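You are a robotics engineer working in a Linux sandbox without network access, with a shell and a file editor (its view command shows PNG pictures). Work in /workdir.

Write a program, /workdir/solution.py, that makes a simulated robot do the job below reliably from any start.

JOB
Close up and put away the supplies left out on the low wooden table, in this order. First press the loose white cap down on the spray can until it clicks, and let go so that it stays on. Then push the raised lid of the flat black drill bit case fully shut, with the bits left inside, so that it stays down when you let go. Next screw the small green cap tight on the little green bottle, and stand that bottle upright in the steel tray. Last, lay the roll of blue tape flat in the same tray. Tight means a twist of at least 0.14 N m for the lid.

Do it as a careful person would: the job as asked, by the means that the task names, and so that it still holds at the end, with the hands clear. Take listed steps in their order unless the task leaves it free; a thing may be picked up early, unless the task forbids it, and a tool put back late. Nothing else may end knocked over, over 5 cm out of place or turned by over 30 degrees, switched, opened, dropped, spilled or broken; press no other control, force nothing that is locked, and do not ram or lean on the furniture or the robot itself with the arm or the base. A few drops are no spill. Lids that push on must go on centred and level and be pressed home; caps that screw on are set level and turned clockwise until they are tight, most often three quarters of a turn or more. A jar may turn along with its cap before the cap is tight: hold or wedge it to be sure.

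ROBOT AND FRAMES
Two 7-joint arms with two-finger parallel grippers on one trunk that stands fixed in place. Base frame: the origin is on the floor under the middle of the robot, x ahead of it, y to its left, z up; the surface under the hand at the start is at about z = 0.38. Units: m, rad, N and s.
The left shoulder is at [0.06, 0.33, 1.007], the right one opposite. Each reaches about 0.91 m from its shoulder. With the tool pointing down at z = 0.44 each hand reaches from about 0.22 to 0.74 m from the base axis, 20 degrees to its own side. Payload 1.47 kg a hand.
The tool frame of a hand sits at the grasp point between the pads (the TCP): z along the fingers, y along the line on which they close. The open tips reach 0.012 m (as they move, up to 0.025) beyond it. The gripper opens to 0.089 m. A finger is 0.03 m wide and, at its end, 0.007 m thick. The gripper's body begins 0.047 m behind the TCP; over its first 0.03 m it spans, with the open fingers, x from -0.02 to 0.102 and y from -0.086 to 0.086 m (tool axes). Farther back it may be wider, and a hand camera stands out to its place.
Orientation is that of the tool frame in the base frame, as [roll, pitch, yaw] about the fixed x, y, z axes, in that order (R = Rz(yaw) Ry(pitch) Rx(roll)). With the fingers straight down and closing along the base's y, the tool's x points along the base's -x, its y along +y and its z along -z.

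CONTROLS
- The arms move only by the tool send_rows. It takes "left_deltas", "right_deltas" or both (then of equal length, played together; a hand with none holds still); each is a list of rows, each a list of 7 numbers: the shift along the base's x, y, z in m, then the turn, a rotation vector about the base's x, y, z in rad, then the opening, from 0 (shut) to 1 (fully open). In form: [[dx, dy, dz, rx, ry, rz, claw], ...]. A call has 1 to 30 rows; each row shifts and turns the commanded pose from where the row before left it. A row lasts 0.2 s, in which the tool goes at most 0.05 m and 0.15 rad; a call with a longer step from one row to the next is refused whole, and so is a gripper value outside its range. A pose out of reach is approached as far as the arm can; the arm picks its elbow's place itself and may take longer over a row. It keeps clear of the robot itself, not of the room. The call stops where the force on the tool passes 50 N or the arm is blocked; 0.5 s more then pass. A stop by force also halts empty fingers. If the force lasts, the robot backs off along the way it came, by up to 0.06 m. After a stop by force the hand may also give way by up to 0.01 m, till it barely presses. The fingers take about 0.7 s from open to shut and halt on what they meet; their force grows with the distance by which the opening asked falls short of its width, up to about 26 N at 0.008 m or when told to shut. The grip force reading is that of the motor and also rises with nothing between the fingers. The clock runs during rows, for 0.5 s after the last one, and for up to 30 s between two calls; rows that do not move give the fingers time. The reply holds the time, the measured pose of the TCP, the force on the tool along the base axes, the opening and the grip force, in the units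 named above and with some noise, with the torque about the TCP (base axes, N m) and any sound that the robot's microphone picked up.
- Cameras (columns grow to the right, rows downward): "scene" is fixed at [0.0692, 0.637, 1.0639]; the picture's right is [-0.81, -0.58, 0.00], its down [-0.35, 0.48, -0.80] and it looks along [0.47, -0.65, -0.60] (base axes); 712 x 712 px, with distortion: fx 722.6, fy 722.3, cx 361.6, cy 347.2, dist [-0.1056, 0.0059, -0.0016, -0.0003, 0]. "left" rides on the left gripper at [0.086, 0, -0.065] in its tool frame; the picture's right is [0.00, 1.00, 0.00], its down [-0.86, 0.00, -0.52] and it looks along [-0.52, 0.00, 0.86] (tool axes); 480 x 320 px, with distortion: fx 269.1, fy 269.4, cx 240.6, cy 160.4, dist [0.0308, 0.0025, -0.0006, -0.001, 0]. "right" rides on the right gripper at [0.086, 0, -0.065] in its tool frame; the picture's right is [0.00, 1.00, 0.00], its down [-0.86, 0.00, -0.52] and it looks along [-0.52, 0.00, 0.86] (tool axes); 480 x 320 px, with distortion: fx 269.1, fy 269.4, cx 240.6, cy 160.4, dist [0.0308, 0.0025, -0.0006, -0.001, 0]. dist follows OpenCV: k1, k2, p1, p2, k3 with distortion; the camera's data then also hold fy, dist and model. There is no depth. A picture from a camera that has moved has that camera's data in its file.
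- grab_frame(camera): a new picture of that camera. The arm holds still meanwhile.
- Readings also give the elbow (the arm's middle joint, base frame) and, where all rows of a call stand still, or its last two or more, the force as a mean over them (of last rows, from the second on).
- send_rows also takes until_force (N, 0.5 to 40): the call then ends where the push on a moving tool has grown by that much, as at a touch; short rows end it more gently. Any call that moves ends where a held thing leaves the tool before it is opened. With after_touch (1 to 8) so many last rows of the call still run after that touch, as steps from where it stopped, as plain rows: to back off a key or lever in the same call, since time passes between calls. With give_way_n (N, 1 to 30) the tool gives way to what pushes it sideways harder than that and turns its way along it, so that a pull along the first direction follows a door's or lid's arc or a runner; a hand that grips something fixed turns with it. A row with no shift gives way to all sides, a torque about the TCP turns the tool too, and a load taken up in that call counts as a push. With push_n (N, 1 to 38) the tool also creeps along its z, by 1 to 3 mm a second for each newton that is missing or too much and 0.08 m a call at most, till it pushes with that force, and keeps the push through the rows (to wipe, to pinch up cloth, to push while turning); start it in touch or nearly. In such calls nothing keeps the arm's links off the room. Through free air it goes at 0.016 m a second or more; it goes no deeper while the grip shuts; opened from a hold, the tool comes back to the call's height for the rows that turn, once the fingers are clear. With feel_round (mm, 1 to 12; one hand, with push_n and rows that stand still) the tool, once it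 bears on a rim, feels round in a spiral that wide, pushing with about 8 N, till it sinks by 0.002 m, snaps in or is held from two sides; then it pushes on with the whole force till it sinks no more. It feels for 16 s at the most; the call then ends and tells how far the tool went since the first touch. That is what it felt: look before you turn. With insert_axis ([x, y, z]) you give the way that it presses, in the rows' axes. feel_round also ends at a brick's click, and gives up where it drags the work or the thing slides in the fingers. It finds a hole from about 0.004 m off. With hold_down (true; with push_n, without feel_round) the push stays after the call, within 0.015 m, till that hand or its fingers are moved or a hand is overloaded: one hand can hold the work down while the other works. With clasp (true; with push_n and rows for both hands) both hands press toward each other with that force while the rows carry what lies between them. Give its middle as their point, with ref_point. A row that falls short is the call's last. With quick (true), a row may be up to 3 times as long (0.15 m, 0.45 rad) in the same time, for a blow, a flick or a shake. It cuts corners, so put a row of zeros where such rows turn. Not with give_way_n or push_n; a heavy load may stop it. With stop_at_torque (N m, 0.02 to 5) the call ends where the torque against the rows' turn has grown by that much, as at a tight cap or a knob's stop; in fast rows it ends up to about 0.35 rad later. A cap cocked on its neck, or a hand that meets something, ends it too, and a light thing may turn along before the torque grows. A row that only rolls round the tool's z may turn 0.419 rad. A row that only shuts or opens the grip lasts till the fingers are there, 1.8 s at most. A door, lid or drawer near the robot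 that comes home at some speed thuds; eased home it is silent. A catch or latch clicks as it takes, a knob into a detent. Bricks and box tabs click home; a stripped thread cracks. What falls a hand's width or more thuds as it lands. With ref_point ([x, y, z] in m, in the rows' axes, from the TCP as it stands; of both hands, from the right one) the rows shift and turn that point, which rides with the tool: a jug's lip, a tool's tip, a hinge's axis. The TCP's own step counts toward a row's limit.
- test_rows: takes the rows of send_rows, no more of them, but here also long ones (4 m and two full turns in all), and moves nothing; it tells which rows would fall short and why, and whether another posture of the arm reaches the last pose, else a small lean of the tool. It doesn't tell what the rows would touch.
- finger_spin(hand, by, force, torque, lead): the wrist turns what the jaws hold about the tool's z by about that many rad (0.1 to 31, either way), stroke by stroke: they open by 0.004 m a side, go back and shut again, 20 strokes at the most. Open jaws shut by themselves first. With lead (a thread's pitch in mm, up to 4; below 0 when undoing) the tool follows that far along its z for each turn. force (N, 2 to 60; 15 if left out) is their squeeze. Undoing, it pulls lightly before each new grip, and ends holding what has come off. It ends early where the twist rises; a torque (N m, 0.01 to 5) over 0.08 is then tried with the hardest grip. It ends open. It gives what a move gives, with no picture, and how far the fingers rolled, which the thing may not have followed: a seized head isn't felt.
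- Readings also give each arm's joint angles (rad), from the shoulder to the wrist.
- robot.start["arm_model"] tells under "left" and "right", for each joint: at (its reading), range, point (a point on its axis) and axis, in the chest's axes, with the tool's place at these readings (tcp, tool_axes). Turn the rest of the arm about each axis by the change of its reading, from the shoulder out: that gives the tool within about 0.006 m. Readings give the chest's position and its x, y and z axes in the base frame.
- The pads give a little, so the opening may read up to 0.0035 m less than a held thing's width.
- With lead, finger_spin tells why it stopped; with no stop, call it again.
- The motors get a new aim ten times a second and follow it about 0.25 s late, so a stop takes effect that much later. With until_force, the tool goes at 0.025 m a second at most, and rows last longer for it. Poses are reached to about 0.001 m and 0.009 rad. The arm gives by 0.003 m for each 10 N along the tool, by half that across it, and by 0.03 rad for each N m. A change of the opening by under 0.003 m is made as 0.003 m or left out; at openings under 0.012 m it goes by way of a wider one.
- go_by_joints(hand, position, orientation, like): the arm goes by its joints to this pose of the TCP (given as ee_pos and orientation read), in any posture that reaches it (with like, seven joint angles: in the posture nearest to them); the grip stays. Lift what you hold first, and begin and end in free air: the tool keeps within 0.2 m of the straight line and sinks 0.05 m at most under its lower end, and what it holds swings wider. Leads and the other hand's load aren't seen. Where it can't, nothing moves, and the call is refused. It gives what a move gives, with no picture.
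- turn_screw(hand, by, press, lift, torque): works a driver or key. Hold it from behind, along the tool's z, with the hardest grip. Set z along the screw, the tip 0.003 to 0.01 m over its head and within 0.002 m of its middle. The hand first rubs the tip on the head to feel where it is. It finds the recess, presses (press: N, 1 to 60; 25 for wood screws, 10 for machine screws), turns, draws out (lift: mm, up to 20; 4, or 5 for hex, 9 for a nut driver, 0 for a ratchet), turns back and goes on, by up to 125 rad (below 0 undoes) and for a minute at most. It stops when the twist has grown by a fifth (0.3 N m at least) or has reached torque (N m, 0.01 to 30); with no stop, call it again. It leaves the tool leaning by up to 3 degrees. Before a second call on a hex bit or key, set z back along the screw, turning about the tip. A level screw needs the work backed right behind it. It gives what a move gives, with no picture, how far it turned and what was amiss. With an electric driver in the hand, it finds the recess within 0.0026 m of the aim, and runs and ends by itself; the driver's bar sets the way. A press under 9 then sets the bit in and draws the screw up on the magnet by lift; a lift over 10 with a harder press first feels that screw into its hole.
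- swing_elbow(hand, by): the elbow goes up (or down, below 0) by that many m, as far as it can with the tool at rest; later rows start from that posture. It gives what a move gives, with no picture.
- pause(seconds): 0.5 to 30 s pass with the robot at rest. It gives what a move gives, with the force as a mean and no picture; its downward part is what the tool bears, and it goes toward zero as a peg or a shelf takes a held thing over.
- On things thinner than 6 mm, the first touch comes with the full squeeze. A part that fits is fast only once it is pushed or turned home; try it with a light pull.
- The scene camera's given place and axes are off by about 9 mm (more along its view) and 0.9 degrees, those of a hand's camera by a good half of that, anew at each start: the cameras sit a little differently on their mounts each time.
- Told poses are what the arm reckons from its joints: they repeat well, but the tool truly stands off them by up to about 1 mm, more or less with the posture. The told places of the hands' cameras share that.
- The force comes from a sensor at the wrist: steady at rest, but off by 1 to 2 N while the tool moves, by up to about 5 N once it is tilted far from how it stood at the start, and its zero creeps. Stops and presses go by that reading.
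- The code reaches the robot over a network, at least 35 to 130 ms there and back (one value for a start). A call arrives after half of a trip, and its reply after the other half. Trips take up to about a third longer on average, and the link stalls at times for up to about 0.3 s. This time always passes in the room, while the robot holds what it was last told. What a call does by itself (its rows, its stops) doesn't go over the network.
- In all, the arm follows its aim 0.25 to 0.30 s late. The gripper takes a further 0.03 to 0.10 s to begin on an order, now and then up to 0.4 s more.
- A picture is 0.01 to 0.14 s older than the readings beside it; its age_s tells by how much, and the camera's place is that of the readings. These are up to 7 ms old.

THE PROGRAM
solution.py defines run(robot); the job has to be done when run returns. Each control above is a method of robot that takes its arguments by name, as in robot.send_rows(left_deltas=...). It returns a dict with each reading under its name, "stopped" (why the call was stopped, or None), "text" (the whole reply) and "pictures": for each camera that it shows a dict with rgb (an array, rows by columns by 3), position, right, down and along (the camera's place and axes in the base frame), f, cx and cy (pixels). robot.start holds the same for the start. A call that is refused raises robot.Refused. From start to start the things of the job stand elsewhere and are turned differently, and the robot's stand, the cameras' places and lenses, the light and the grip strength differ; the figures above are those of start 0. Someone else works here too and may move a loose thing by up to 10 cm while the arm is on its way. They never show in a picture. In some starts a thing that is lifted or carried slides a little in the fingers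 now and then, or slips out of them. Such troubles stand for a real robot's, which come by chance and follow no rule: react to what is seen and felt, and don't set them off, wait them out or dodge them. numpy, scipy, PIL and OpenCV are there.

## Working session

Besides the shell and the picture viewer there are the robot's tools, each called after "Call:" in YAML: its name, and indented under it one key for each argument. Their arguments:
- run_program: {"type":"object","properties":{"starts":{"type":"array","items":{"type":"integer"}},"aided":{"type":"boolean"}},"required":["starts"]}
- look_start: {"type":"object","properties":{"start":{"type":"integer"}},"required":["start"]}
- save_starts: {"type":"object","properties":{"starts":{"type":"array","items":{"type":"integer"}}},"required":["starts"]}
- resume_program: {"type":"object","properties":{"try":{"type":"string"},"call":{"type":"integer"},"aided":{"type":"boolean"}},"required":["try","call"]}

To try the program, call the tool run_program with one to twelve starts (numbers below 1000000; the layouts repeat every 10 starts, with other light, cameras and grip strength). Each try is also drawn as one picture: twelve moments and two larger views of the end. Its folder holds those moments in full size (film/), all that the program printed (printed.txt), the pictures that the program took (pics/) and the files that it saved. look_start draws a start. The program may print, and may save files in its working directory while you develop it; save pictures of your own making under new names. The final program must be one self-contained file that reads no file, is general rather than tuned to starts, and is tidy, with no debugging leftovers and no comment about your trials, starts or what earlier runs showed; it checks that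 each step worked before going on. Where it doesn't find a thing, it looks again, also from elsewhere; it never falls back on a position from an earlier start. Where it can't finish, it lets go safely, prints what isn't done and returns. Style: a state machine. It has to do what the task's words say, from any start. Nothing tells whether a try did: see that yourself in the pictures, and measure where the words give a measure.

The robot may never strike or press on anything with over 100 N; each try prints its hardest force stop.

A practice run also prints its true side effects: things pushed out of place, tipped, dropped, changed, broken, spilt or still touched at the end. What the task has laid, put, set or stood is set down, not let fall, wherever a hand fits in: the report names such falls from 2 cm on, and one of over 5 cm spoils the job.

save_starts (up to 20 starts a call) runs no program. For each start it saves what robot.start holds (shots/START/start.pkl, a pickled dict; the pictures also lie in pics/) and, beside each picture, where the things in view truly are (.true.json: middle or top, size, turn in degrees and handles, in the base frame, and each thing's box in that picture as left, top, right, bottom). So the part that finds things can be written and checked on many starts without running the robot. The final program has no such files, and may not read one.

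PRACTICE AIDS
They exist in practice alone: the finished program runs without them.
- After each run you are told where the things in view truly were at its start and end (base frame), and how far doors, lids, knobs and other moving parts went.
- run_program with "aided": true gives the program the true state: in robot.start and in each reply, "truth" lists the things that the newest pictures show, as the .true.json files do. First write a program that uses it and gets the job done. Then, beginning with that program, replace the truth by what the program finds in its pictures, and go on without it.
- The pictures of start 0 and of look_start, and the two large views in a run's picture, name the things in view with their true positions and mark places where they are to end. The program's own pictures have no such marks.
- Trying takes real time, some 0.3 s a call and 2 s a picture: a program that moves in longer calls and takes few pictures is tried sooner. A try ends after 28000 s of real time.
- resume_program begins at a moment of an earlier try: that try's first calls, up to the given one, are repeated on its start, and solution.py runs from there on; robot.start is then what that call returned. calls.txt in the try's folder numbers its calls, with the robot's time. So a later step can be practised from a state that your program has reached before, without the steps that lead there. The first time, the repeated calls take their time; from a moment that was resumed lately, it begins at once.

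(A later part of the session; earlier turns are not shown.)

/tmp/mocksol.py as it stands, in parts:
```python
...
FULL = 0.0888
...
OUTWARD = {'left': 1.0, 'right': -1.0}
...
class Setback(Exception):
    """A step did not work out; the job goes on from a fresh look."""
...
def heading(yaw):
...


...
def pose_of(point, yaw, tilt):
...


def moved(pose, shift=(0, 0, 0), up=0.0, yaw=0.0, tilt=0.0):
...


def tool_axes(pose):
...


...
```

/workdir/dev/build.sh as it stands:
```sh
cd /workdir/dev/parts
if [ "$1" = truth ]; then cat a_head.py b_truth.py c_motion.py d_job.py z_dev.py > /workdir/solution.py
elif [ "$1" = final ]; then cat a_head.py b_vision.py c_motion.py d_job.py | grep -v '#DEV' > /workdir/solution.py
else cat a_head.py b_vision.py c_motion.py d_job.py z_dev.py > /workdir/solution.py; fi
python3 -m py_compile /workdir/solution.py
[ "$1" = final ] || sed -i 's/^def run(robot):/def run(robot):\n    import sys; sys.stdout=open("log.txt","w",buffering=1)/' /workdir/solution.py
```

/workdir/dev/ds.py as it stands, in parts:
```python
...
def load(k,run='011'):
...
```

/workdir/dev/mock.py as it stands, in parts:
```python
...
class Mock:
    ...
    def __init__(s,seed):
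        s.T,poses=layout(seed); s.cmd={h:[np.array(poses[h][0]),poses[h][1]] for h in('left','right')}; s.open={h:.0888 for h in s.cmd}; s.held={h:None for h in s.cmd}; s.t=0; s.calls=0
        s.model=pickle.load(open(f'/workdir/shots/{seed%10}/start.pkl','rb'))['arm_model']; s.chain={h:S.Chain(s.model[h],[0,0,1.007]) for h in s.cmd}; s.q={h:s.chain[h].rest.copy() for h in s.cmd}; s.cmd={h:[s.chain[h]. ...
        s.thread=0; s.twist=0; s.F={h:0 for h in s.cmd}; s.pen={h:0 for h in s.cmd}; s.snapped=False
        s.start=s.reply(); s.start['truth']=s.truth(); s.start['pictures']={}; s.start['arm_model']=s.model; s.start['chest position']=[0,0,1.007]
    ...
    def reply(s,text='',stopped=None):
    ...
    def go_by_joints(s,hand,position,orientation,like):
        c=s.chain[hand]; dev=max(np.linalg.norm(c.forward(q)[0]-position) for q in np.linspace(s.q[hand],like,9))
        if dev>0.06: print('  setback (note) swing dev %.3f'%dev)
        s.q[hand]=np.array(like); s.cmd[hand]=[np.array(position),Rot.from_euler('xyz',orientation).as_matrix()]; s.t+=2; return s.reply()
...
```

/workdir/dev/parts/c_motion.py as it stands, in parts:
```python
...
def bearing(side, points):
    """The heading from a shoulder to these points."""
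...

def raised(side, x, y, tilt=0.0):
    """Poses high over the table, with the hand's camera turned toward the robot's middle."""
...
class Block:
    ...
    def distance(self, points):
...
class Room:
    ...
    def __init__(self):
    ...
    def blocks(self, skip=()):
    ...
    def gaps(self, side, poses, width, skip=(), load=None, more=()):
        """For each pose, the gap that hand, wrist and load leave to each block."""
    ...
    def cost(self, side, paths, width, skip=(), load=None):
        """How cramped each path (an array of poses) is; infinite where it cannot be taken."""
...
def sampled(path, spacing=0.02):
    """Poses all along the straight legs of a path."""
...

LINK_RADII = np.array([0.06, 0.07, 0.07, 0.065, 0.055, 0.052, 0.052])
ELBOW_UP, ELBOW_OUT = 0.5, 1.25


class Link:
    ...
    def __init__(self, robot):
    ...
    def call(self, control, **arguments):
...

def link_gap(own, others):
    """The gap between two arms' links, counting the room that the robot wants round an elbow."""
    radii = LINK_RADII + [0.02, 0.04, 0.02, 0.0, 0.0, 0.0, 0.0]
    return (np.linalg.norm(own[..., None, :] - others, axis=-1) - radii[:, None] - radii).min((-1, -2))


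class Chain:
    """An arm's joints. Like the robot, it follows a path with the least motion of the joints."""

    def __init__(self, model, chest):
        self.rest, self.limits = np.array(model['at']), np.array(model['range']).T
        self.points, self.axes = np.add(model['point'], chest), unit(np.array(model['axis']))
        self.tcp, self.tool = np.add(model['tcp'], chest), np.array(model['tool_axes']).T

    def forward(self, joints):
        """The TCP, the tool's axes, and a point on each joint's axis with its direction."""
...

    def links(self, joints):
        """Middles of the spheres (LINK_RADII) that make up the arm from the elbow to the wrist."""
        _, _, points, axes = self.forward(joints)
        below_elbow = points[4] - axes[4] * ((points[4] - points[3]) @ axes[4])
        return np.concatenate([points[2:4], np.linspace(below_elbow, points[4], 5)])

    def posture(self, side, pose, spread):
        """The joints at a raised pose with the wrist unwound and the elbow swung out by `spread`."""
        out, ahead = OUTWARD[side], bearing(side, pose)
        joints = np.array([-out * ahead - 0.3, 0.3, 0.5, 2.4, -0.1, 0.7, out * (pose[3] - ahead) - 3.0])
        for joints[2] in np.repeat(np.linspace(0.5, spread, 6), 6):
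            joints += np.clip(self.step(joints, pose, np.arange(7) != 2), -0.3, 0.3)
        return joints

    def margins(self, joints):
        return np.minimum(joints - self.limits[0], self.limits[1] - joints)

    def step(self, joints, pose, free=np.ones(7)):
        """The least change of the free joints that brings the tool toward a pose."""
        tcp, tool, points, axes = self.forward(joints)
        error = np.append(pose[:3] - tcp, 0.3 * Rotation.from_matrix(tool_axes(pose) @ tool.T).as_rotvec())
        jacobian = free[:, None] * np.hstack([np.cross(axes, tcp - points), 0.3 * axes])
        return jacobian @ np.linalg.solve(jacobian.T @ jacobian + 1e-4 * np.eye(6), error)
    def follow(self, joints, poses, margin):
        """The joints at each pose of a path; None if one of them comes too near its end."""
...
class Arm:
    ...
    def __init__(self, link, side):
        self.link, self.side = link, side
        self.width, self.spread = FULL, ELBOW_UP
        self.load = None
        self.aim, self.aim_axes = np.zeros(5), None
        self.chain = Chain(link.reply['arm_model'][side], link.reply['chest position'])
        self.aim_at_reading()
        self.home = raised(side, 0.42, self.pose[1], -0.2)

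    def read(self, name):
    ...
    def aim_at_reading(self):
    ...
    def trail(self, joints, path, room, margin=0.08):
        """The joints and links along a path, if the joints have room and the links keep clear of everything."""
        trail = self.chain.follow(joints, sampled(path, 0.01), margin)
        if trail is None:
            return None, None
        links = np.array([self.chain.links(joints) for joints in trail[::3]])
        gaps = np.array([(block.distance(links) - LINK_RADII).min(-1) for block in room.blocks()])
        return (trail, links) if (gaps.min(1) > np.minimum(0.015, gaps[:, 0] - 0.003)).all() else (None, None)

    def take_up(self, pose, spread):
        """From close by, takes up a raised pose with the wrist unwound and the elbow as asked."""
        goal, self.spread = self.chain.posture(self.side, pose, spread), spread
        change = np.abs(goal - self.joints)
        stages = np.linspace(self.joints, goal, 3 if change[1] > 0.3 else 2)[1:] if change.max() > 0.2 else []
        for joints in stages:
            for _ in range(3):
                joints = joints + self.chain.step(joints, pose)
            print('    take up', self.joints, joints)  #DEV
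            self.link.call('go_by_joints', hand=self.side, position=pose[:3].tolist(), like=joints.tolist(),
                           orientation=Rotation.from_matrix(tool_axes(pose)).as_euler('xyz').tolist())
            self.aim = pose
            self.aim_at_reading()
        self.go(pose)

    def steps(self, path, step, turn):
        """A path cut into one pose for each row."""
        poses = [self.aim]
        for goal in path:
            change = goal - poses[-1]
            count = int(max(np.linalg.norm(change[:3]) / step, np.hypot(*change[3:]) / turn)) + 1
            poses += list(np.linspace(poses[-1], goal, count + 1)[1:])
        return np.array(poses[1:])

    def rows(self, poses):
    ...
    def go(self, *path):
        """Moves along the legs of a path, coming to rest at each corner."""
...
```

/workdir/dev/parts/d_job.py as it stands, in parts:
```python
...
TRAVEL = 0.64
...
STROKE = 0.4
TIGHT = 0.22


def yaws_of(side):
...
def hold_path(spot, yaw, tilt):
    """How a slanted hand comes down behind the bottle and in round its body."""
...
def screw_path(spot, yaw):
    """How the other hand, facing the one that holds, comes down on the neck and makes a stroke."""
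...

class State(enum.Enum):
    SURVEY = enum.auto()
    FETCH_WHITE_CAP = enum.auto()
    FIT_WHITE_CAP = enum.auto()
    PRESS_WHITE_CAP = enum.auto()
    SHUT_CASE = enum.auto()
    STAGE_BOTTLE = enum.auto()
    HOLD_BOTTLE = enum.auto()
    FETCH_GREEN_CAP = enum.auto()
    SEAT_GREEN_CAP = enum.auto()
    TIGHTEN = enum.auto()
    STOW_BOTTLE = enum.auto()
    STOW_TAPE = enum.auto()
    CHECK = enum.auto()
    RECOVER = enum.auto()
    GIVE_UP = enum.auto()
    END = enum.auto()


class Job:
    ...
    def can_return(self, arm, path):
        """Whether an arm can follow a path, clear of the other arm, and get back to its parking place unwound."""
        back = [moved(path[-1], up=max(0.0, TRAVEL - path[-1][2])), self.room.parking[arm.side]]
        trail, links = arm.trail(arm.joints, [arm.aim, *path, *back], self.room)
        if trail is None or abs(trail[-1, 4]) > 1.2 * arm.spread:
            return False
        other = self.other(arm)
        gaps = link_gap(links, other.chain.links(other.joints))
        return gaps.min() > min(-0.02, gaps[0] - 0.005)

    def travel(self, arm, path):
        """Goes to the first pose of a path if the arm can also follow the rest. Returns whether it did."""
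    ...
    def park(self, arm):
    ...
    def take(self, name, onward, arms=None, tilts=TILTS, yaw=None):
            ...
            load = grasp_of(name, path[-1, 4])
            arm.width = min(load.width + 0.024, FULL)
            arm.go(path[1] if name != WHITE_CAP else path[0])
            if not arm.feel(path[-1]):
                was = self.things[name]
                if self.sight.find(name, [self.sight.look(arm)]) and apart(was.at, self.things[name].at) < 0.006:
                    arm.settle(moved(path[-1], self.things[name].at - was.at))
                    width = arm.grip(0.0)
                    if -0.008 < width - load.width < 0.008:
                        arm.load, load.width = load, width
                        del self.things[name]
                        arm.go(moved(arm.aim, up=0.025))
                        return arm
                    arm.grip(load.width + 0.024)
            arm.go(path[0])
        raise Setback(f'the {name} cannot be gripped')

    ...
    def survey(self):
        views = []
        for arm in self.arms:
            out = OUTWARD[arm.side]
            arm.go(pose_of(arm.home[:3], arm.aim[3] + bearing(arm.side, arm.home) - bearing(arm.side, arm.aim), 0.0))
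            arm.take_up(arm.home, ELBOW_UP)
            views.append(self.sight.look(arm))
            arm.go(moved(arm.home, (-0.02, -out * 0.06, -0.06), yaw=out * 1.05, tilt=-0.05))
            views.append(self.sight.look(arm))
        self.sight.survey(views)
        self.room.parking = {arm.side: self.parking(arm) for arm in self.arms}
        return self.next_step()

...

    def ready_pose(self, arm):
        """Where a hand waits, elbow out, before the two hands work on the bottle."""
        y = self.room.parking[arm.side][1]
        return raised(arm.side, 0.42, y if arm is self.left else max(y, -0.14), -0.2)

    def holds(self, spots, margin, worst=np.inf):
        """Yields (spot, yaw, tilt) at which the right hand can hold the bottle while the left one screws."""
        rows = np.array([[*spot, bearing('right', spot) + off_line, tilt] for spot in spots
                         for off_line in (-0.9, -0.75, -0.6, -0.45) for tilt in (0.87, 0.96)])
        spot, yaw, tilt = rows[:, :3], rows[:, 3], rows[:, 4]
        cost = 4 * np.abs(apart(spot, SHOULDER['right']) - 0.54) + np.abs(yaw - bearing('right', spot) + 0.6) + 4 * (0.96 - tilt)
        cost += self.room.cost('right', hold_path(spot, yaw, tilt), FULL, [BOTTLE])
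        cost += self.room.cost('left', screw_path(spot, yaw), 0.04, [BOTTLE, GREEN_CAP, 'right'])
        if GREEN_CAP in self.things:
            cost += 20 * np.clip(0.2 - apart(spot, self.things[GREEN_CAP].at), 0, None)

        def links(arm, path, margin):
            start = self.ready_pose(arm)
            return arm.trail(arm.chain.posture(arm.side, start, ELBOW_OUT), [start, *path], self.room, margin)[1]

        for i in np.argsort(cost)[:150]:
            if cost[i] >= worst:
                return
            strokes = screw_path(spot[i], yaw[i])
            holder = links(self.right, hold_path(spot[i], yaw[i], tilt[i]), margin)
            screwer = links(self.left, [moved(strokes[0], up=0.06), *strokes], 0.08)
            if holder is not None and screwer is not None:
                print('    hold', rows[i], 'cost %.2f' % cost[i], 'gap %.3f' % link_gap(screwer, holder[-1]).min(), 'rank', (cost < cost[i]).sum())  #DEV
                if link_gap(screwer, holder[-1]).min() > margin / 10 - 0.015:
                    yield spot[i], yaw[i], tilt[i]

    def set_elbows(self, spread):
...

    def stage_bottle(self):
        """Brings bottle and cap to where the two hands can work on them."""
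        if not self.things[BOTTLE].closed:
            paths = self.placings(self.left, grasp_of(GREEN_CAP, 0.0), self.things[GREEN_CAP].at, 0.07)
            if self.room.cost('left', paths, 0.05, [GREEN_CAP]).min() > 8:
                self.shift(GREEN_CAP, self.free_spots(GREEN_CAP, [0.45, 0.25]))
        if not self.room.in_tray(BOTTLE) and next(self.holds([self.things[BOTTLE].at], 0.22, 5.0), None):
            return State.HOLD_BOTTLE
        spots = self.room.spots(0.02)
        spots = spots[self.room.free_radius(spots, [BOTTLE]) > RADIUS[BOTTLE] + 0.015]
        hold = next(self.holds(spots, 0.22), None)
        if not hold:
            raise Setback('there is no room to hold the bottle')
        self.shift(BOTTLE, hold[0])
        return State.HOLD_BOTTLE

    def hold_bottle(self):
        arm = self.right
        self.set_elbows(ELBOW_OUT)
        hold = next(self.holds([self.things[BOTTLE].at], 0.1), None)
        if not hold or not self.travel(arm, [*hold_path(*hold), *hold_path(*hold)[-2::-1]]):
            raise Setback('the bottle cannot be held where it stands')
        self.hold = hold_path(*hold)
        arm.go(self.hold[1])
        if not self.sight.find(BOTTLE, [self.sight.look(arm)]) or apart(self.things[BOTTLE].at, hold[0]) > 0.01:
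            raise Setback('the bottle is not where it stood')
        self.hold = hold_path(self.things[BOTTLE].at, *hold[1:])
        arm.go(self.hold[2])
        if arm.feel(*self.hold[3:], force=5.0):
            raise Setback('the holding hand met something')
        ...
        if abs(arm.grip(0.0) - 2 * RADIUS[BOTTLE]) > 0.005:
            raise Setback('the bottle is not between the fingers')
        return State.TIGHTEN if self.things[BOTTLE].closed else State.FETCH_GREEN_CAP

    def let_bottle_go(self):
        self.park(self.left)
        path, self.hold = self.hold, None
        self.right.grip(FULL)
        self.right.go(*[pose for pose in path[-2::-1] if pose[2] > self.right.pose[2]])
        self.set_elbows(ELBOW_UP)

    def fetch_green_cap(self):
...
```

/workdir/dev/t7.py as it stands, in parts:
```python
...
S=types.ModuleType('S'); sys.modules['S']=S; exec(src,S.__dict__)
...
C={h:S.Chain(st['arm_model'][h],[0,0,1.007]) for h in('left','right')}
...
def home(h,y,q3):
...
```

```bash
cd /workdir/dev; cat > t10.py <<'E'
from t7 import *
import re,glob
NAMES='up1 up2 P2 elb e f1 f2 f3 wrist l6 fl hand'.split()
def parts(h,q):
    x,R,P,A=C[h].forward(q); e=P[4]-A[4]*((P[4]-P[3])@A[4])
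    return np.concatenate([np.linspace(P[0],P[2],4)[1:],[P[3]],np.linspace(e,P[4],5),[x-0.247*R[:,2],x-.16*R[:,2],x-.1*R[:,2]]])
def fix(h,q,p):
    q=np.array(q,float)
    for _ in range(5): q=q+C[h].step(q,np.array(p))
    return q
cases={'A lim':(fix('left',[0.6,1.2,0.3,1.4,-0.5,0.6,0.8],[.4622,-.1383,.5966,2.82,0]),fix('right',[0.3,1.5,0.4,1.9,-2.6,1.4,-0.2],[0.4515,-0.137,0.4543,-.16,.96])),
'B lim':(fix('left',[0.1,1.4,1.1,1.5,-1.4,1.1,1.1],[0.4415,-0.1301,0.6522,2.67,0]),fix('right',[1.0,1.4,-0.2,1.9,-2.1,0.8,0.2],[0.4314,-0.1283,0.4554,-.27,.87])),
'C lim':(fix('left',[0.6,1.3,0.3,1.4,-0.5,0.6,1.3],[0.44,-0.13,0.562,3.27,0]),fix('right',[0.3,1.4,0.4,1.9,-2.4,1.3,-0.2],[0.4314,-0.1273,0.4555,-.27,.87])),
'D blk':(np.array([0.838,1.098,-0.108,1.792,0.374,0.269,1.065]),np.array([1.255,1.477,-0.307,1.688,-2.337,0.726,0.272])),
'D ok ':(np.array([0.248,1.213,0.401,1.7,-1.005,0.45,1.983]),np.array([1.255,1.477,-0.307,1.688,-2.337,0.726,0.272])),
'E blk':(fix('left',[0.8,1.6,-0.2,1.1,0.3,0.5,2.6],[0.5385,-0.0248,0.4359,-1.03,0]),np.array([1.255,1.477,-0.307,1.688,-2.337,0.726,0.272])),
'24 ok':(fix('left',[0.8,1.1,-0.1,2.0,0.8,0.1,0.9],[0.4389,0.0852,0.5265,-2.21,0]),fix('right',[1.0,1.4,-0.1,1.6,-2.7,0.7,0],[0.4312,0.0814,0.4556,.53,.87])),
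'20 ok':(fix('left',[0.6,1.3,0.3,1.4,-0.5,0.5,0.8],[0.4589,-0.1148,0.5257,2.79,0]),fix('right',[1.2,1.5,-0.3,1.9,-2.3,0.8,0.4],[0.4485,-0.1155,0.4546,.05,.96]))}
if __name__=='__main__':
  for k,(ql,qr) in cases.items():
    a,b=parts('left',ql),parts('right',qr); D=np.linalg.norm(a[:,None]-b,axis=-1)
    print(k,' '.join('%s-%s %.3f;'%(NAMES[i//12],NAMES[i%12],D.ravel()[i]) for i in np.argsort(D.ravel())[:9]))
    print('     A4 l',C['left'].forward(ql)[3][3],'r',C['right'].forward(qr)[3][3], 'A6 l',C['left'].forward(ql)[3][5],'r',C['right'].forward(qr)[3][5])
  q=fix('right',[-0.7,0.7,1.1,2.3,-0.7,0.9,-2.1],[0.4072,-0.1391,0.752,-.03,-.23]); n=S.heading(np.array(-.579))
  print(parts('right',q)@n, C['right'].forward(q)[3][3]@n, parts('right',q)[3:6])
E
python3 t10.py
```

```text
A lim l6-f1 0.106; l6-f2 0.119; fl-f2 0.127; wrist-f2 0.131; wrist-f1 0.139; fl-f3 0.142; hand-f3 0.145; l6-e 0.151; hand-f2 0.162;
     A4 l [ 0.64  0.71 -0.28] r [-0.25  0.9   0.35] A6 l [0.91 0.42 0.  ] r [-0.27 -0.95 -0.16]
B lim wrist-f1 0.160; wrist-f2 0.162; hand-f3 0.162; f3-f1 0.165; hand-wrist 0.172; fl-f3 0.172; fl-f2 0.176; f3-e 0.182; l6-f2 0.184;
     A4 l [ 0.18  0.43 -0.88] r [-0.81  0.57 -0.15] A6 l [1.   0.05 0.  ] r [-0.14 -0.98  0.15]
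C lim l6-f2 0.093; wrist-f2 0.110; l6-f1 0.120; fl-f3 0.122; wrist-f3 0.127; l6-f3 0.133; fl-f2 0.139; hand-f3 0.147; f3-f2 0.150;
     A4 l [ 0.64  0.72 -0.27] r [-0.31  0.87  0.38] A6 l [0.93 0.37 0.  ] r [-0.37 -0.92 -0.13]
D blk wrist-f3 0.138; f3-f2 0.141; f2-f1 0.144; f1-e 0.146; hand-hand 0.155; wrist-f2 0.156; f3-f1 0.158; f2-e 0.160; elb-e 0.163;
     A4 l [0.71 0.7  0.1 ] r [-0.9   0.32 -0.3 ] A6 l [ 0.41  0.91 -0.  ] r [ 0.37 -0.9   0.22]
D ok  hand-hand 0.149; hand-fl 0.164; hand-wrist 0.175; fl-wrist 0.175; l6-f3 0.198; fl-hand 0.199; wrist-f3 0.199; fl-fl 0.200; fl-f3 0.202;
     A4 l [ 0.36  0.86 -0.37] r [-0.9   0.32 -0.3 ] A6 l [0.98 0.22 0.  ] r [ 0.37 -0.9   0.22]
E blk P2-e 0.136; e-e 0.145; elb-f1 0.147; elb-e 0.148; e-f1 0.153; f1-f1 0.154; f1-f2 0.162; f2-f2 0.164; P2-f1 0.164;
     A4 l [0.68 0.72 0.15] r [-0.9   0.32 -0.3 ] A6 l [0.45 0.89 0.  ] r [ 0.37 -0.9   0.22]
24 ok wrist-f3 0.102; f3-f2 0.107; f2-f1 0.112; f1-e 0.118; wrist-f2 0.133; wrist-wrist 0.134; hand-hand 0.136; f3-f1 0.137; f3-f3 0.137;
     A4 l [0.67 0.73 0.1 ] r [-0.84  0.54 -0.08] A6 l [-0.04  1.    0.  ] r [ 0.51 -0.86  0.  ]
20 ok hand-hand 0.147; hand-fl 0.162; f3-f2 0.165; wrist-f3 0.166; f2-f1 0.167; f1-e 0.169; elb-e 0.171; hand-wrist 0.178; fl-wrist 0.179;
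     A4 l [ 0.61  0.75 -0.25] r [-0.88  0.37 -0.3 ] A6 l [0.91 0.42 0.  ] r [ 0.28 -0.9   0.34]
[0.29 0.36 0.42 0.44 0.5  0.49 0.48 0.47 0.46 0.46 0.45 0.44] -0.6356604902163772 [[ 0.25 -0.43  1.21]
 [ 0.32 -0.42  1.24]
 [ 0.35 -0.37  1.18]]
```

View /workdir/runs/020_start27/film/04_79s.png

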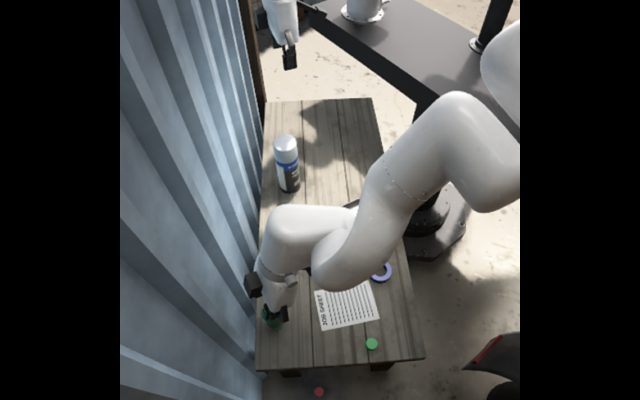

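```bash
cd /workdir/dev; cat > t11.py <<'E'
from t10 import *
def links(h,q,b4=(.06,.05,.04,.015),b6=(.035,.06)):
    x,R,P,A=C[h].forward(q); e=P[4]-A[4]*((P[4]-P[3])@A[4]); o=S.OUTWARD[h]
    f=np.linspace(e,P[4],5)
    return np.concatenate([[(P[0]+P[2])/2,P[2],P[3]],f,np.array([P[3],e,f[1],f[2]])+o*np.array(b4)[:,None]*A[3],f[3:]+o*np.array(b6)[:,None]*A[5],x-np.array([.247,.17])[:,None]*R[:,2]])
if __name__=='__main__':
  for b4 in ((.06,.05,.04,.015),(.07,.06,.06,.04),(.06,.06,.06,.06)):
    print(b4)
    for k,(ql,qr) in cases.items():
        a,b=links('left',ql,b4),links('right',qr,b4); D=np.linalg.norm(a[:,None]-b,axis=-1); print('  ',k,'%.3f'%D.min(),np.unravel_index(D.argmin(),D.shape)[0],np.unravel_index(D.argmin(),D.shape)[1],end=';')
    print()
E
python3 t11.py
```

```text
(0.06, 0.05, 0.04, 0.015)
   A lim 0.106 14 4;   B lim 0.129 7 10;   C lim 0.092 14 11;   D blk 0.109 4 9;   D ok  0.177 15 7;   E blk 0.119 3 9;   24 ok 0.096 7 12;   20 ok 0.139 5 10;
(0.07, 0.06, 0.06, 0.04)
   A lim 0.106 14 4;   B lim 0.115 7 10;   C lim 0.093 14 5;   D blk 0.100 5 10;   D ok  0.177 15 7;   E blk 0.115 3 9;   24 ok 0.096 7 12;   20 ok 0.127 5 10;
(0.06, 0.06, 0.06, 0.06)
   A lim 0.106 14 4;   B lim 0.115 7 10;   C lim 0.093 14 5;   D blk 0.098 6 11;   D ok  0.177 15 7;   E blk 0.115 3 9;   24 ok 0.096 7 12;   20 ok 0.121 6 11;
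```

```bash
cd /workdir/dev; cat > t12.py <<'E'
from t11 import *
B4=(.07,.06,.06,.04)
def gap(ql,qr): return np.linalg.norm(links('left',ql,B4)[:,None]-links('right',qr,B4),axis=-1).min()
def swing(h,j,pose,q3):
    j=j.copy()
    for t in np.repeat(np.linspace(j[2],q3,8),5):
        j[2]=t; j+=np.clip(C[h].step(j,pose,np.arange(7)!=2),-.3,.3)
    return j
for spot in ([.46,-.13,.38],[.46,0,.38],[.44,.09,.38],[.55,-.05,.38]):
    spot=np.array(spot)
    for off in (-.9,-.7,-.5,-.3):
        yaw=S.bearing('right',spot)+off; hp=S.hold_path(spot,yaw,np.array(.92)); sp=S.screw_path(spot,yaw); row=[]
        for q3 in (0,.5):
            pose,j=home('right',-.22,q3)
            tr=C['right'].follow(j,S.sampled([pose,*hp],.01),0.0)
            if tr is None: row.append('fail'+' '*39); continue
            gs=[]
            for ql3 in (None,.5,.8):
                pl,jl=home('left',.3,.5); cap=S.pose_of(np.array([.56,spot[1]+.25,.41]),yaw+np.pi,0.)
                j0=C['left'].follow(jl,S.sampled([pl,S.moved(cap,up=.23)],.01),0)[-1]
                if ql3: j0=swing('left',j0,S.moved(cap,up=.23),ql3)
                path=[S.moved(cap,up=.23),cap,S.moved(cap,up=.17),*sp]
                tl=C['left'].follow(j0,S.sampled(path,.01),0)
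                t2=None if tl is None else C['left'].follow(tl[-1],S.sampled([sp[-1],S.moved(sp[-1],up=.115),S.raised('left',.39,.3)],.01),0)
                if t2 is None: gs.append('   fail    '); continue
                gs.append('%.3f/%.3f'%(min(gap(q,tr[-1]) for q in tl),min(gap(q,tr[-1]) for q in t2)))
            row.append('m%.2f '%(min(C['right'].margins(q).min() for q in tr))+' '.join(gs))
        print(spot[:2],off,' | '.join(row))
print(j0,tl[-1],t2[-1])
E
python3 t12.py
```

```text
[ 0.46 -0.13] -0.9 m0.21 0.124/0.129 0.151/0.151 0.151/0.151 | m0.44 0.056/0.075 0.133/0.141 0.153/0.155
[ 0.46 -0.13] -0.7 m0.09 0.144/0.151 0.159/0.159 0.159/0.159 | m0.44 0.035/0.057 0.132/0.140 0.153/0.155
[ 0.46 -0.13] -0.5 m0.02 0.180/0.180 0.180/0.180 0.180/0.180 | m0.44 0.007/0.033 0.129/0.136 0.151/0.149
[ 0.46 -0.13] -0.3 m0.04 0.195/0.200 0.200/0.200 0.200/0.200 | fail                                       
[0.46 0.  ] -0.9 m0.21 0.120/0.125 0.150/0.150 0.150/0.150 | m0.44 0.092/0.112 0.157/0.162 0.164/0.164
[0.46 0.  ] -0.7 m0.08 0.135/0.144 0.157/0.157 0.157/0.157 | m0.44 0.082/0.105 0.163/0.163 0.163/0.163
[0.46 0.  ] -0.5 fail                                        | m0.44 0.060/0.090 0.165/0.165 0.165/0.165
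[0.46 0.  ] -0.3 m0.01 0.200/0.200 0.200/0.200 0.200/0.200 | m0.29 0.063/0.091 0.156/0.155 0.156/0.155
[0.44 0.09] -0.9 m0.22 0.118/0.122 0.150/0.150 0.150/0.150 | m0.44 0.115/0.117 0.156/0.156 0.156/0.156
[0.44 0.09] -0.7 m0.08 0.127/0.136 0.155/0.155 0.155/0.155 | m0.44 0.112/0.123 0.163/0.163 0.163/0.163
[0.44 0.09] -0.5 fail                                        | m0.44 0.102/0.120 0.163/0.163 0.163/0.163
[0.44 0.09] -0.3 fail                                        | m0.37 0.105/0.118 0.163/0.163 0.163/0.163
[ 0.55 -0.05] -0.9 m0.19 0.125/0.128 0.149/0.152 0.154/0.154 | m0.43 0.099/0.118 0.131/0.133 0.137/0.138
[ 0.55 -0.05] -0.7 m0.07 0.142/0.147 0.161/0.162 0.161/0.162 | m0.40 0.107/0.124 0.152/0.154 0.158/0.159
[ 0.55 -0.05] -0.5 fail                                        | fail                                       
[ 0.55 -0.05] -0.3 m0.02 0.200/0.200 0.200/0.200 0.200/0.200 | fail                                       
[-0.53  1.07  0.8   1.89 -1.17  0.75  1.2 ] [ 0.15  1.57  0.79  1.17 -1.2   0.87  0.99] [-1.6   0.95  1.58  2.64 -1.23  1.04 -1.73]
```

```bash
cd /workdir/dev; python3 - <<'E'
p='parts/c_motion.py'; s=open(p).read()
s=s.replace('''LINK_RADII = np.array([0.06, 0.07, 0.07, 0.065, 0.055, 0.052, 0.052])
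ELBOW_UP, ELBOW_OUT = 0.5, 1.25

''','''LINK_RADIUS = 0.052

''')
a=s.index('def link_gap'); b=s.index('class Chain:')
s=s[:a]+'''def link_gap(own, others):
    return np.linalg.norm(own[..., None, :] - others, axis=-1).min((-1, -2)) - 2 * LINK_RADIUS


'''+s[b:]
s=s.replace('''    def __init__(self, model, chest):
''','''    def __init__(self, side, model, chest):
        self.side = side
''')
s=s.replace("Chain(link.reply['arm_model'][side]","Chain(side, link.reply['arm_model'][side]")
a=s.index('    def links(self, joints):'); b=s.index('    def margins(self')
s=s[:a]+'''    def links(self, joints):
        """Middles of the spheres that make up the arm; its elbow and its wrist bulge outward."""
        tcp, tool, points, axes = self.forward(joints)
        line = np.linspace(points[4] - axes[4] * ((points[4] - points[3]) @ axes[4]), points[4], 5)
        bulges = np.concatenate([np.outer([0.07, 0.06, 0.06, 0.04], axes[3]), np.outer([0.035, 0.06], axes[5])])
        outer = np.concatenate([points[3:4], line]) + OUTWARD[self.side] * bulges
        return np.concatenate([points[2:4], line, outer, tcp - np.outer([0.247, 0.17], tool[:, 2])])

    def swung(self, joints, pose, third):
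        """The joints at the same pose with the elbow swung round till the third joint reads so."""
        joints = joints.copy()
        for value in np.repeat(np.linspace(joints[2], third, 5), 4):
            joints[2] = value
            joints += np.clip(self.step(joints, pose, np.arange(7) != 2), -0.3, 0.3)
        return joints

    def straight(self, pose):
        """The joints at a raised pose with the elbow up and the wrist unwound."""
        out, ahead = OUTWARD[self.side], bearing(self.side, pose)
        return self.swung(np.array([-out * ahead - 0.3, 0.3, 0.5, 2.4, -0.1, 0.7, out * (pose[3] - ahead) - 3.0]), pose, 0.5)

'''+s[b:]
s=s.replace("gaps = np.array([(block.distance(links) - LINK_RADII).min(-1) for block in room.blocks()])","gaps = np.array([block.distance(links[:, :-2]).min(-1) - LINK_RADIUS for block in room.blocks()])")
a=s.index('    def take_up('); b=s.index('    def steps(self, path, step, turn):')
s=s[:a]+'''    def take_up(self, pose, joints):
        """From close by, takes up a pose in the posture that these joints give."""
        if np.abs(joints - self.joints).max() > 0.2:
            print('    take up', self.joints, joints)  #DEV
            self.link.call('go_by_joints', hand=self.side, position=pose[:3].tolist(), like=joints.tolist(),
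                           orientation=Rotation.from_matrix(tool_axes(pose)).as_euler('xyz').tolist())
            self.aim = pose
            self.aim_at_reading()
        self.go(pose)

    def straighten(self):
        self.take_up(self.home, self.chain.straight(self.home))

    def swing(self, third):
        self.take_up(self.aim, self.chain.swung(self.joints, self.aim, third))

'''+s[b:]
s=s.replace("self.width, self.spread = FULL, ELBOW_UP","self.width = FULL")
open(p,'w').write(s)

p='parts/d_job.py'; s=open(p).read()
s=s.replace("abs(trail[-1, 4]) > 1.2 * arm.spread","abs(trail[-1, 4]) > 0.6 and self.hold is None")
s=s.replace("gaps.min() > min(-0.02, gaps[0] - 0.005)","gaps.min() > min(0.02, gaps[0] - 0.005)")
s=s.replace("arm.take_up(arm.home, ELBOW_UP)","arm.straighten()")
s=s.replace('''TIGHT = 0.22
''','''TIGHT = 0.22
ELBOW_UP, ELBOW_OUT = 0.2, 0.8
''')
s=s.replace('''class State(enum.Enum):''','''def aside_of(hold):
    """Where the screwing hand swings its elbow out of the way of the arm that holds, and back."""
    return pose_of(np.array([0.52, hold[-1, 1] + 0.2, TRAVEL + 0.01]), hold[-1, 3] + np.pi, 0.0)


class State(enum.Enum):''')
a=s.index('    def ready_pose'); b=s.index('    def holds(self')
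s=s[:a]+s[b:]
s=s.replace("(-0.9, -0.75, -0.6, -0.45)","(-0.9, -0.75, -0.6, -0.45, -0.3)").replace("bearing('right', spot) + 0.6)","bearing('right', spot) + 0.5)")
a=s.index('\n        def links(arm, path, margin)'); b=s.index('    def stage_bottle')
s=s[:a]+'''        left, right = self.arms
        for i in np.argsort(cost)[:150]:
            if cost[i] >= worst:
                return
            hold, strokes = hold_path(spot[i], yaw[i], tilt[i]), screw_path(spot[i], yaw[i])
            aside = aside_of(hold)
            _, holder = right.trail(right.chain.straight(right.home), [right.home, *hold], self.room, margin)
            joints, _ = left.trail(left.chain.straight(left.home), [left.home, aside], self.room)
            if holder is not None and joints is not None:
                joints = left.chain.swung(joints[-1], aside, ELBOW_OUT)
                _, screwer = left.trail(joints, [aside, moved(strokes[0], up=0.06), *strokes], self.room)
                if screwer is not None: print('    hold', rows[i], 'cost %.2f' % cost[i], 'gap %.3f' % link_gap(screwer, holder[-1]).min(), 'rank', (cost < cost[i]).sum())  #DEV
                if screwer is not None and link_gap(screwer, holder[-1]).min() > 0.02 + margin / 15:
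                    yield spot[i], yaw[i], tilt[i]

'''+s[b:]
s=s.replace("        self.set_elbows(ELBOW_OUT)\n","        self.park(self.left)\n        self.park(arm)\n        arm.go(arm.home)\n        arm.straighten()\n")
s=s.replace('''            raise Setback('the bottle is not between the fingers')
''','''            raise Setback('the bottle is not between the fingers')
        if not self.travel(self.left, [aside_of(self.hold)]):
            raise Setback('the screwing hand cannot get ready')
        self.left.swing(ELBOW_OUT)
''')
s=s.replace('''        self.park(self.left)
        path, self.hold = self.hold, None
''','''        if self.left.joints[2] > ELBOW_UP + 0.2 and self.travel(self.left, [aside_of(self.hold)]):
            self.left.swing(ELBOW_UP)
        self.park(self.left)
        path, self.hold = self.hold, None
''')
s=s.replace("        self.set_elbows(ELBOW_UP)\n","        self.park(self.right)\n")
s=s.replace("if -0.008 < width - load.width < 0.008:","if -0.2 * load.width - 0.002 < width - load.width < 0.008:")
open(p,'w').write(s)
E
sed -i 's/S.Chain(s.model\[h\]/S.Chain(h,s.model[h]/; s/if dev>0.06:/if dev>0.045:/' mock.py;  OMP_NUM_THREADS=1 timeout 570 python3 mock.py 0 50 | cut -c1-200 | awk '{ if ($2!="DONE" || $0 ~ /setback/) print; else n++ } END {print n, "clean"}'; sh build.sh truth;  grep -h " hold \[" /tmp/mock?.txt | cut -c1-100 | uniq
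```

```text
0 DONE t=210 calls=141 cpu=7 0.87 0.67 0.57 1.09r3 1.05 0.82 1.09r0 0.26 0.00 10.81 10.85 7.64 7.34 setback (note) swing dev 0.088
1 FAIL t=362 calls=214 cpu=8 1.09 0.71 0.55 2.54r5 1.81 0.74 2.54r1 0.26 0.00 0.17 2.54r1 2.54r1 0.26 0.00 0.17 2.54r1 2.54r1 0.26 0.00 0.17 2.54r1 2.54r1 0.26 0.00 0.17 setback (note) swing dev 0.095
2 DONE t=204 calls=140 cpu=7 0.47 0.16 0.63 1.50r0 0.83 0.63 1.50r0 0.37 0.00 10.78 10.58 7.60 7.40 setback (note) swing dev 0.075
3 DONE t=250 calls=166 cpu=14 0.87 0.31 0.36 1.52r1 1.36 1.01 1.52r1 0.25 0.00 11.38 11.11 13.61 13.17 0.36 0.41 0.47 13.67 12.94 setback (note) swing dev 0.091 | setback: no clear way to the tray
4 DONE t=213 calls=146 cpu=9 1.58 1.10 0.64 2.94r1 2.14 1.85 2.94r0 0.26 0.00 11.34 11.12 8.57 7.88 8.55 setback (note) swing dev 0.085
5 DONE t=208 calls=138 cpu=8 0.99 0.58 1.87 4.94r8 1.18 1.17 4.64r0 0.26 0.00 11.32 10.93 8.49 7.81 setback (note) swing dev 0.066
6 DONE t=219 calls=144 cpu=9 1.18 0.33 0.67 2.71r0 1.06 0.69 2.71r0 0.25 0.00 11.02 11.01 11.05 11.07 7.83 8.30 8.10 setback (note) swing dev 0.088
7 DONE t=212 calls=141 cpu=8 0.85 0.51 0.40 2.20r18 1.55 1.15 2.20r3 0.25 0.00 10.82 10.53 8.17 7.55 setback (note) swing dev 0.090
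9 FAIL t=359 calls=208 cpu=8 1.08 0.78 0.54 2.05r1 0.75 0.47 2.05r0 0.24 0.00 0.16 2.05r0 2.05r0 0.24 0.00 0.16 2.05r0 2.05r0 0.24 0.00 0.16 2.05r0 2.05r0 0.24 0.00 0.16 setback (note) swing dev 0.079
10 DONE t=206 calls=138 cpu=8 1.12 0.74 0.57 1.08r2 0.99 0.78 1.08r0 0.25 0.00 10.81 10.85 7.64 7.34 setback (note) swing dev 0.088
11 DONE t=205 calls=143 cpu=9 0.99 0.31 0.55 2.72r3 2.34 1.24 2.72r0 0.25 0.00 10.90 10.72 8.07 7.89 8.30 10.76 15.14 setback (note) swing dev 0.098
12 DONE t=203 calls=140 cpu=7 0.47 0.16 0.67 1.50r0 0.77 0.63 1.50r0 0.37 0.00 10.78 10.58 7.60 7.40 setback (note) swing dev 0.074
13 DONE t=245 calls=163 cpu=8 0.76 0.31 0.36 0.71r0 1.31 0.96 0.71r0 0.26 0.00 14.81 14.62 12.10 11.63 0.36 0.41 0.47 12.16 11.39 setback (note) swing dev 0.091 | setback: no clear way to the tray
14 DONE t=214 calls=146 cpu=10 0.93 0.38 0.85 2.91r0 2.16 1.86 2.91r0 0.25 0.00 11.35 11.13 8.58 7.89 8.56 setback (note) swing dev 0.086
15 DONE t=206 calls=138 cpu=8 1.01 0.58 1.87 2.09r0 2.24 1.89 2.09r0 0.25 0.00 11.07 10.88 8.02 7.82 setback (note) swing dev 0.072
16 DONE t=215 calls=144 cpu=9 1.18 0.33 0.67 2.67r0 2.71r1 2.76r2 1.47 1.11 2.76r0 0.26 0.00 11.02 11.01 7.88 8.30 8.10 setback (note) swing dev 0.088
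17 DONE t=212 calls=140 cpu=8 0.85 0.51 0.40 2.20r18 1.55 1.15 2.20r3 0.25 0.00 10.82 10.53 7.51 7.65 setback (note) swing dev 0.090
19 FAIL t=358 calls=208 cpu=7 1.08 0.78 0.54 2.05r1 0.75 0.47 2.05r0 0.44 0.00 0.16 2.05r0 2.05r0 0.30 0.00 0.16 2.05r0 2.05r0 0.30 0.00 0.16 2.05r0 2.05r0 0.30 0.00 0.16 setback (note) swing dev 0.07
20 DONE t=207 calls=140 cpu=7 1.29 0.53 2.83 4.52r2 1.58r0 1.55 1.27 1.58r0 0.26 0.00 10.87 10.74 7.83 7.66 setback (note) swing dev 0.072
21 DONE t=212 calls=140 cpu=7 0.94 0.45 1.98 2.37r0 1.30 0.88 2.37r0 0.26 0.00 11.99 11.77 9.54 8.43 setback (note) swing dev 0.066
22 DONE t=202 calls=143 cpu=7 0.60 0.18 0.63 0.95r0 1.86 1.52 0.95r0 0.37 0.00 11.07 10.89 7.76 7.58 setback (note) swing dev 0.092
23 DONE t=209 calls=139 cpu=8 0.86 0.34 0.66 2.40r2 0.79 0.43 2.40r0 0.24 0.00 11.47 11.21 8.52 8.05 setback (note) swing dev 0.081
24 DONE t=201 calls=140 cpu=8 0.94 0.38 0.93 5.56r4 5.60r5 1.49 1.04 5.46r0 0.25 0.00 11.48 11.27 11.00 8.05 setback (note) swing dev 0.077
25 DONE t=238 calls=163 cpu=20 1.55 0.88 1.34 2.85r53 2.03 1.66 2.85r0 0.24 0.00 11.07 10.86 10.96 10.99 11.01 11.02 9.09 7.96 8.94 12.12 14.05 0.34 7.88 7.75 setback (note) swing dev 0.071 | setback:
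26 DONE t=205 calls=144 cpu=7 1.42 0.31 0.55 1.81r0 2.36 1.83 1.81r0 0.24 0.00 11.34 11.16 8.15 7.90 setback (note) swing dev 0.097
27 DONE t=212 calls=143 cpu=7 0.98 0.36 0.42 5.05r0 1.55 1.04 5.05r0 0.25 0.00 11.39 11.44 8.07 8.04 setback (note) swing dev 0.079
29 DONE t=217 calls=143 cpu=7 0.92 0.46 0.59 1.13r0 1.52 1.02 1.13r0 0.25 0.00 10.84 10.84 8.53 7.51 setback (note) swing dev 0.103
30 DONE t=211 calls=141 cpu=7 0.86 0.35 0.57 1.09r3 1.05 0.81 1.09r0 0.26 0.00 10.81 10.85 7.64 7.34 setback (note) swing dev 0.088
31 FAIL t=362 calls=214 cpu=7 1.09 0.71 0.55 2.54r6 1.81 0.74 2.54r1 0.26 0.00 0.17 2.54r1 2.54r1 0.26 0.00 0.17 2.54r1 2.54r1 0.26 0.00 0.17 2.54r1 2.54r1 0.26 0.00 0.17 setback (note) swing dev 0.09
32 DONE t=200 calls=141 cpu=7 1.19 0.16 0.63 1.77r0 1.83 1.49 1.77r0 0.38 0.00 10.77 10.58 7.49 7.34 setback (note) swing dev 0.086
33 DONE t=245 calls=166 cpu=12 1.19 0.46 0.36 1.42r0 1.48 1.13 1.42r0 0.25 0.00 11.37 11.11 13.61 13.17 0.38 0.43 0.49 13.69 12.94 setback (note) swing dev 0.092 | setback: no clear way to the tray
34 FAIL t=364 calls=217 cpu=8 1.49 1.01 0.64 2.01r4 0.81 0.72 2.01r0 0.25 0.00 0.16 2.01r0 2.01r0 0.25 0.00 0.16 2.01r0 2.01r0 0.25 0.00 0.16 2.01r0 2.01r0 0.25 0.00 0.16 setback (note) swing dev 0.07
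35 DONE t=207 calls=138 cpu=8 0.99 0.58 1.74 4.94r8 1.37 1.17 4.64r0 0.26 0.00 11.32 10.93 8.49 7.81 setback (note) swing dev 0.076
36 DONE t=218 calls=144 cpu=8 1.18 0.33 0.68 2.71r0 0.62 0.39 2.71r0 0.25 0.00 11.02 11.01 11.05 11.07 7.83 8.30 8.10 setback (note) swing dev 0.073
37 DONE t=220 calls=143 cpu=8 0.86 0.52 0.40 1.39r11 1.39 1.18 1.39r1 0.24 0.00 10.76 10.53 8.17 7.55 setback (note) swing dev 0.138
39 FAIL t=359 calls=208 cpu=8 1.08 0.78 0.54 2.05r1 0.83 0.59 2.05r0 0.24 0.00 0.16 2.05r0 2.05r0 0.24 0.00 0.16 2.05r0 2.05r0 0.24 0.00 0.16 2.05r0 2.05r0 0.24 0.00 0.16 setback (note) swing dev 0.08
40 DONE t=205 calls=140 cpu=7 1.50 0.98 2.75 1.72r0 1.41 1.00 1.72r0 0.25 0.00 10.84 10.56 9.16 7.50 setback (note) swing dev 0.073
41 DONE t=216 calls=143 cpu=6 1.26 0.33 0.54 2.31r0 2.02 1.69 2.31r0 0.25 0.00 11.18 10.97 7.91 7.96 setback (note) swing dev 0.085
42 DONE t=200 calls=142 cpu=8 0.43 0.18 1.78 1.48r0 2.51 2.19 1.48r0 0.38 0.00 11.57 11.41 11.42 11.45 8.51 8.72 9.17 9.97 setback (note) swing dev 0.087
43 DONE t=219 calls=145 cpu=10 0.87 0.52 0.38 2.74r3 1.26 0.97 2.74r0 0.25 0.00 11.62 11.66 11.67 11.72 11.73 11.77 11.78 11.58 11.62 11.63 8.56 8.57 8.61 8.52 9.77 setback (note) swing dev 0.093
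44 DONE t=213 calls=141 cpu=6 1.39 0.31 0.42 2.86r0 1.44 1.06 2.86r0 0.24 0.00 11.18 11.18 8.58 7.68 setback (note) swing dev 0.088
45 DONE t=216 calls=142 cpu=7 0.92 0.40 0.53 3.58r1 2.59 2.33 3.58r1 0.25 0.00 12.42 12.19 10.00 9.01 setback (note) swing dev 0.077
46 DONE t=212 calls=143 cpu=6 1.05 0.60 1.69 2.17r0 2.01 1.60 2.17r0 0.25 0.00 11.51 11.24 8.57 8.34 setback (note) swing dev 0.074
47 DONE t=251 calls=170 cpu=10 1.23 0.33 0.41 1.65r0 1.36 0.99 1.65r0 0.24 0.00 11.31 11.11 8.31 8.40 8.89 12.69 0.36 0.37 8.34 8.08 setback (note) swing dev 0.086 | setback: no clear way to the tray
49 DONE t=209 calls=142 cpu=8 0.87 0.46 0.65 1.02r0 1.89 1.41 1.02r0 0.25 0.00 12.51 12.35 12.39 12.43 12.48 12.54 12.58 12.64 9.22 7.82 setback (note) swing dev 0.094
5 clean
    hold [ 0.46   -0.096   0.38    0.2293  0.96  ] cost 1.09 gap 0.053 rank 3
    hold [ 0.46   -0.096   0.38    0.2293  0.96  ] cost 1.09 gap 0.053 rank 0
    hold [ 0.44   -0.103   0.38    0.2385  0.96  ] cost 2.54 gap 0.037 rank 5
    hold [ 0.44   -0.103   0.38    0.2385  0.96  ] cost 2.54 gap 0.037 rank 1
    hold [ 0.47   -0.12    0.38   -0.1266  0.96  ] cost 1.50 gap 0.059 rank 0
    hold [0.44   0.069  0.38   0.3598 0.87  ] cost 1.52 gap 0.055 rank 1
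    hold [0.44   0.085  0.38   0.5294 0.87  ] cost 2.94 gap 0.047 rank 1
    hold [0.44   0.085  0.38   0.5294 0.87  ] cost 2.94 gap 0.047 rank 0
    hold [ 0.58    0.1     0.38   -0.0591  0.87  ] cost 4.94 gap 0.049 rank 8
    hold [0.58   0.1    0.38   0.0909 0.87  ] cost 4.64 gap 0.040 rank 0
    hold [0.44   0.11   0.38   0.1084 0.87  ] cost 2.71 gap 0.044 rank 0
    hold [ 0.46  -0.024  0.38   0.053  0.96 ] cost 2.20 gap 0.087 rank 18
    hold [ 0.46  -0.024  0.38   0.053  0.96 ] cost 2.20 gap 0.087 rank 3
    hold [ 0.44   -0.13    0.38   -0.1155  0.87  ] cost 2.60 gap 0.001 rank 0
    hold [ 0.44   -0.15    0.38   -0.3076  0.87  ] cost 3.00 gap 0.005 rank 1
    hold [ 0.42   -0.15    0.38   -0.2864  0.87  ] cost 3.00 gap -0.007 rank 2
    hold [ 0.44   -0.15    0.38   -0.1576  0.87  ] cost 3.17 gap -0.001 rank 3
    hold [ 0.44   -0.13    0.38   -0.1155  0.96  ] cost 3.22 gap 0.001 rank 4
    hold [ 0.42   -0.15    0.38   -0.1364  0.87  ] cost 3.27 gap -0.015 rank 5
    hold [ 0.44   -0.17    0.38   -0.3515  0.87  ] cost 3.40 gap -0.011 rank 6
    hold [ 0.44   -0.13    0.38    0.0345  0.87  ] cost 3.42 gap -0.004 rank 7
    hold [ 0.48   -0.09    0.38    0.2191  0.87  ] cost 3.70 gap 0.027 rank 8
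    hold [ 0.44   -0.17    0.38   -0.5015  0.87  ] cost 3.72 gap -0.011 rank 9
    hold [ 0.42   -0.15    0.38    0.0136  0.87  ] cost 4.04 gap -0.028 rank 10
    hold [ 0.44   -0.13    0.38   -0.2655  0.87  ] cost 4.18 gap 0.002 rank 11
    hold [ 0.44   -0.15    0.38   -0.3076  0.96  ] cost 4.23 gap 0.005 rank 12
    hold [ 0.42   -0.15    0.38   -0.4364  0.87  ] cost 4.51 gap -0.001 rank 13
    hold [ 0.48   -0.07    0.38    0.2543  0.87  ] cost 4.54 gap 0.028 rank 14
    hold [ 0.56   -0.09    0.38    0.1475  0.87  ] cost 4.58 gap 0.040 rank 15
    hold [ 0.56   -0.09    0.38    0.1475  0.87  ] cost 4.58 gap 0.040 rank 0
    hold [ 0.46   -0.121   0.38    0.1815  0.96  ] cost 2.05 gap 0.040 rank 1
    hold [ 0.46   -0.121   0.38    0.1815  0.96  ] cost 2.05 gap 0.040 rank 0
```

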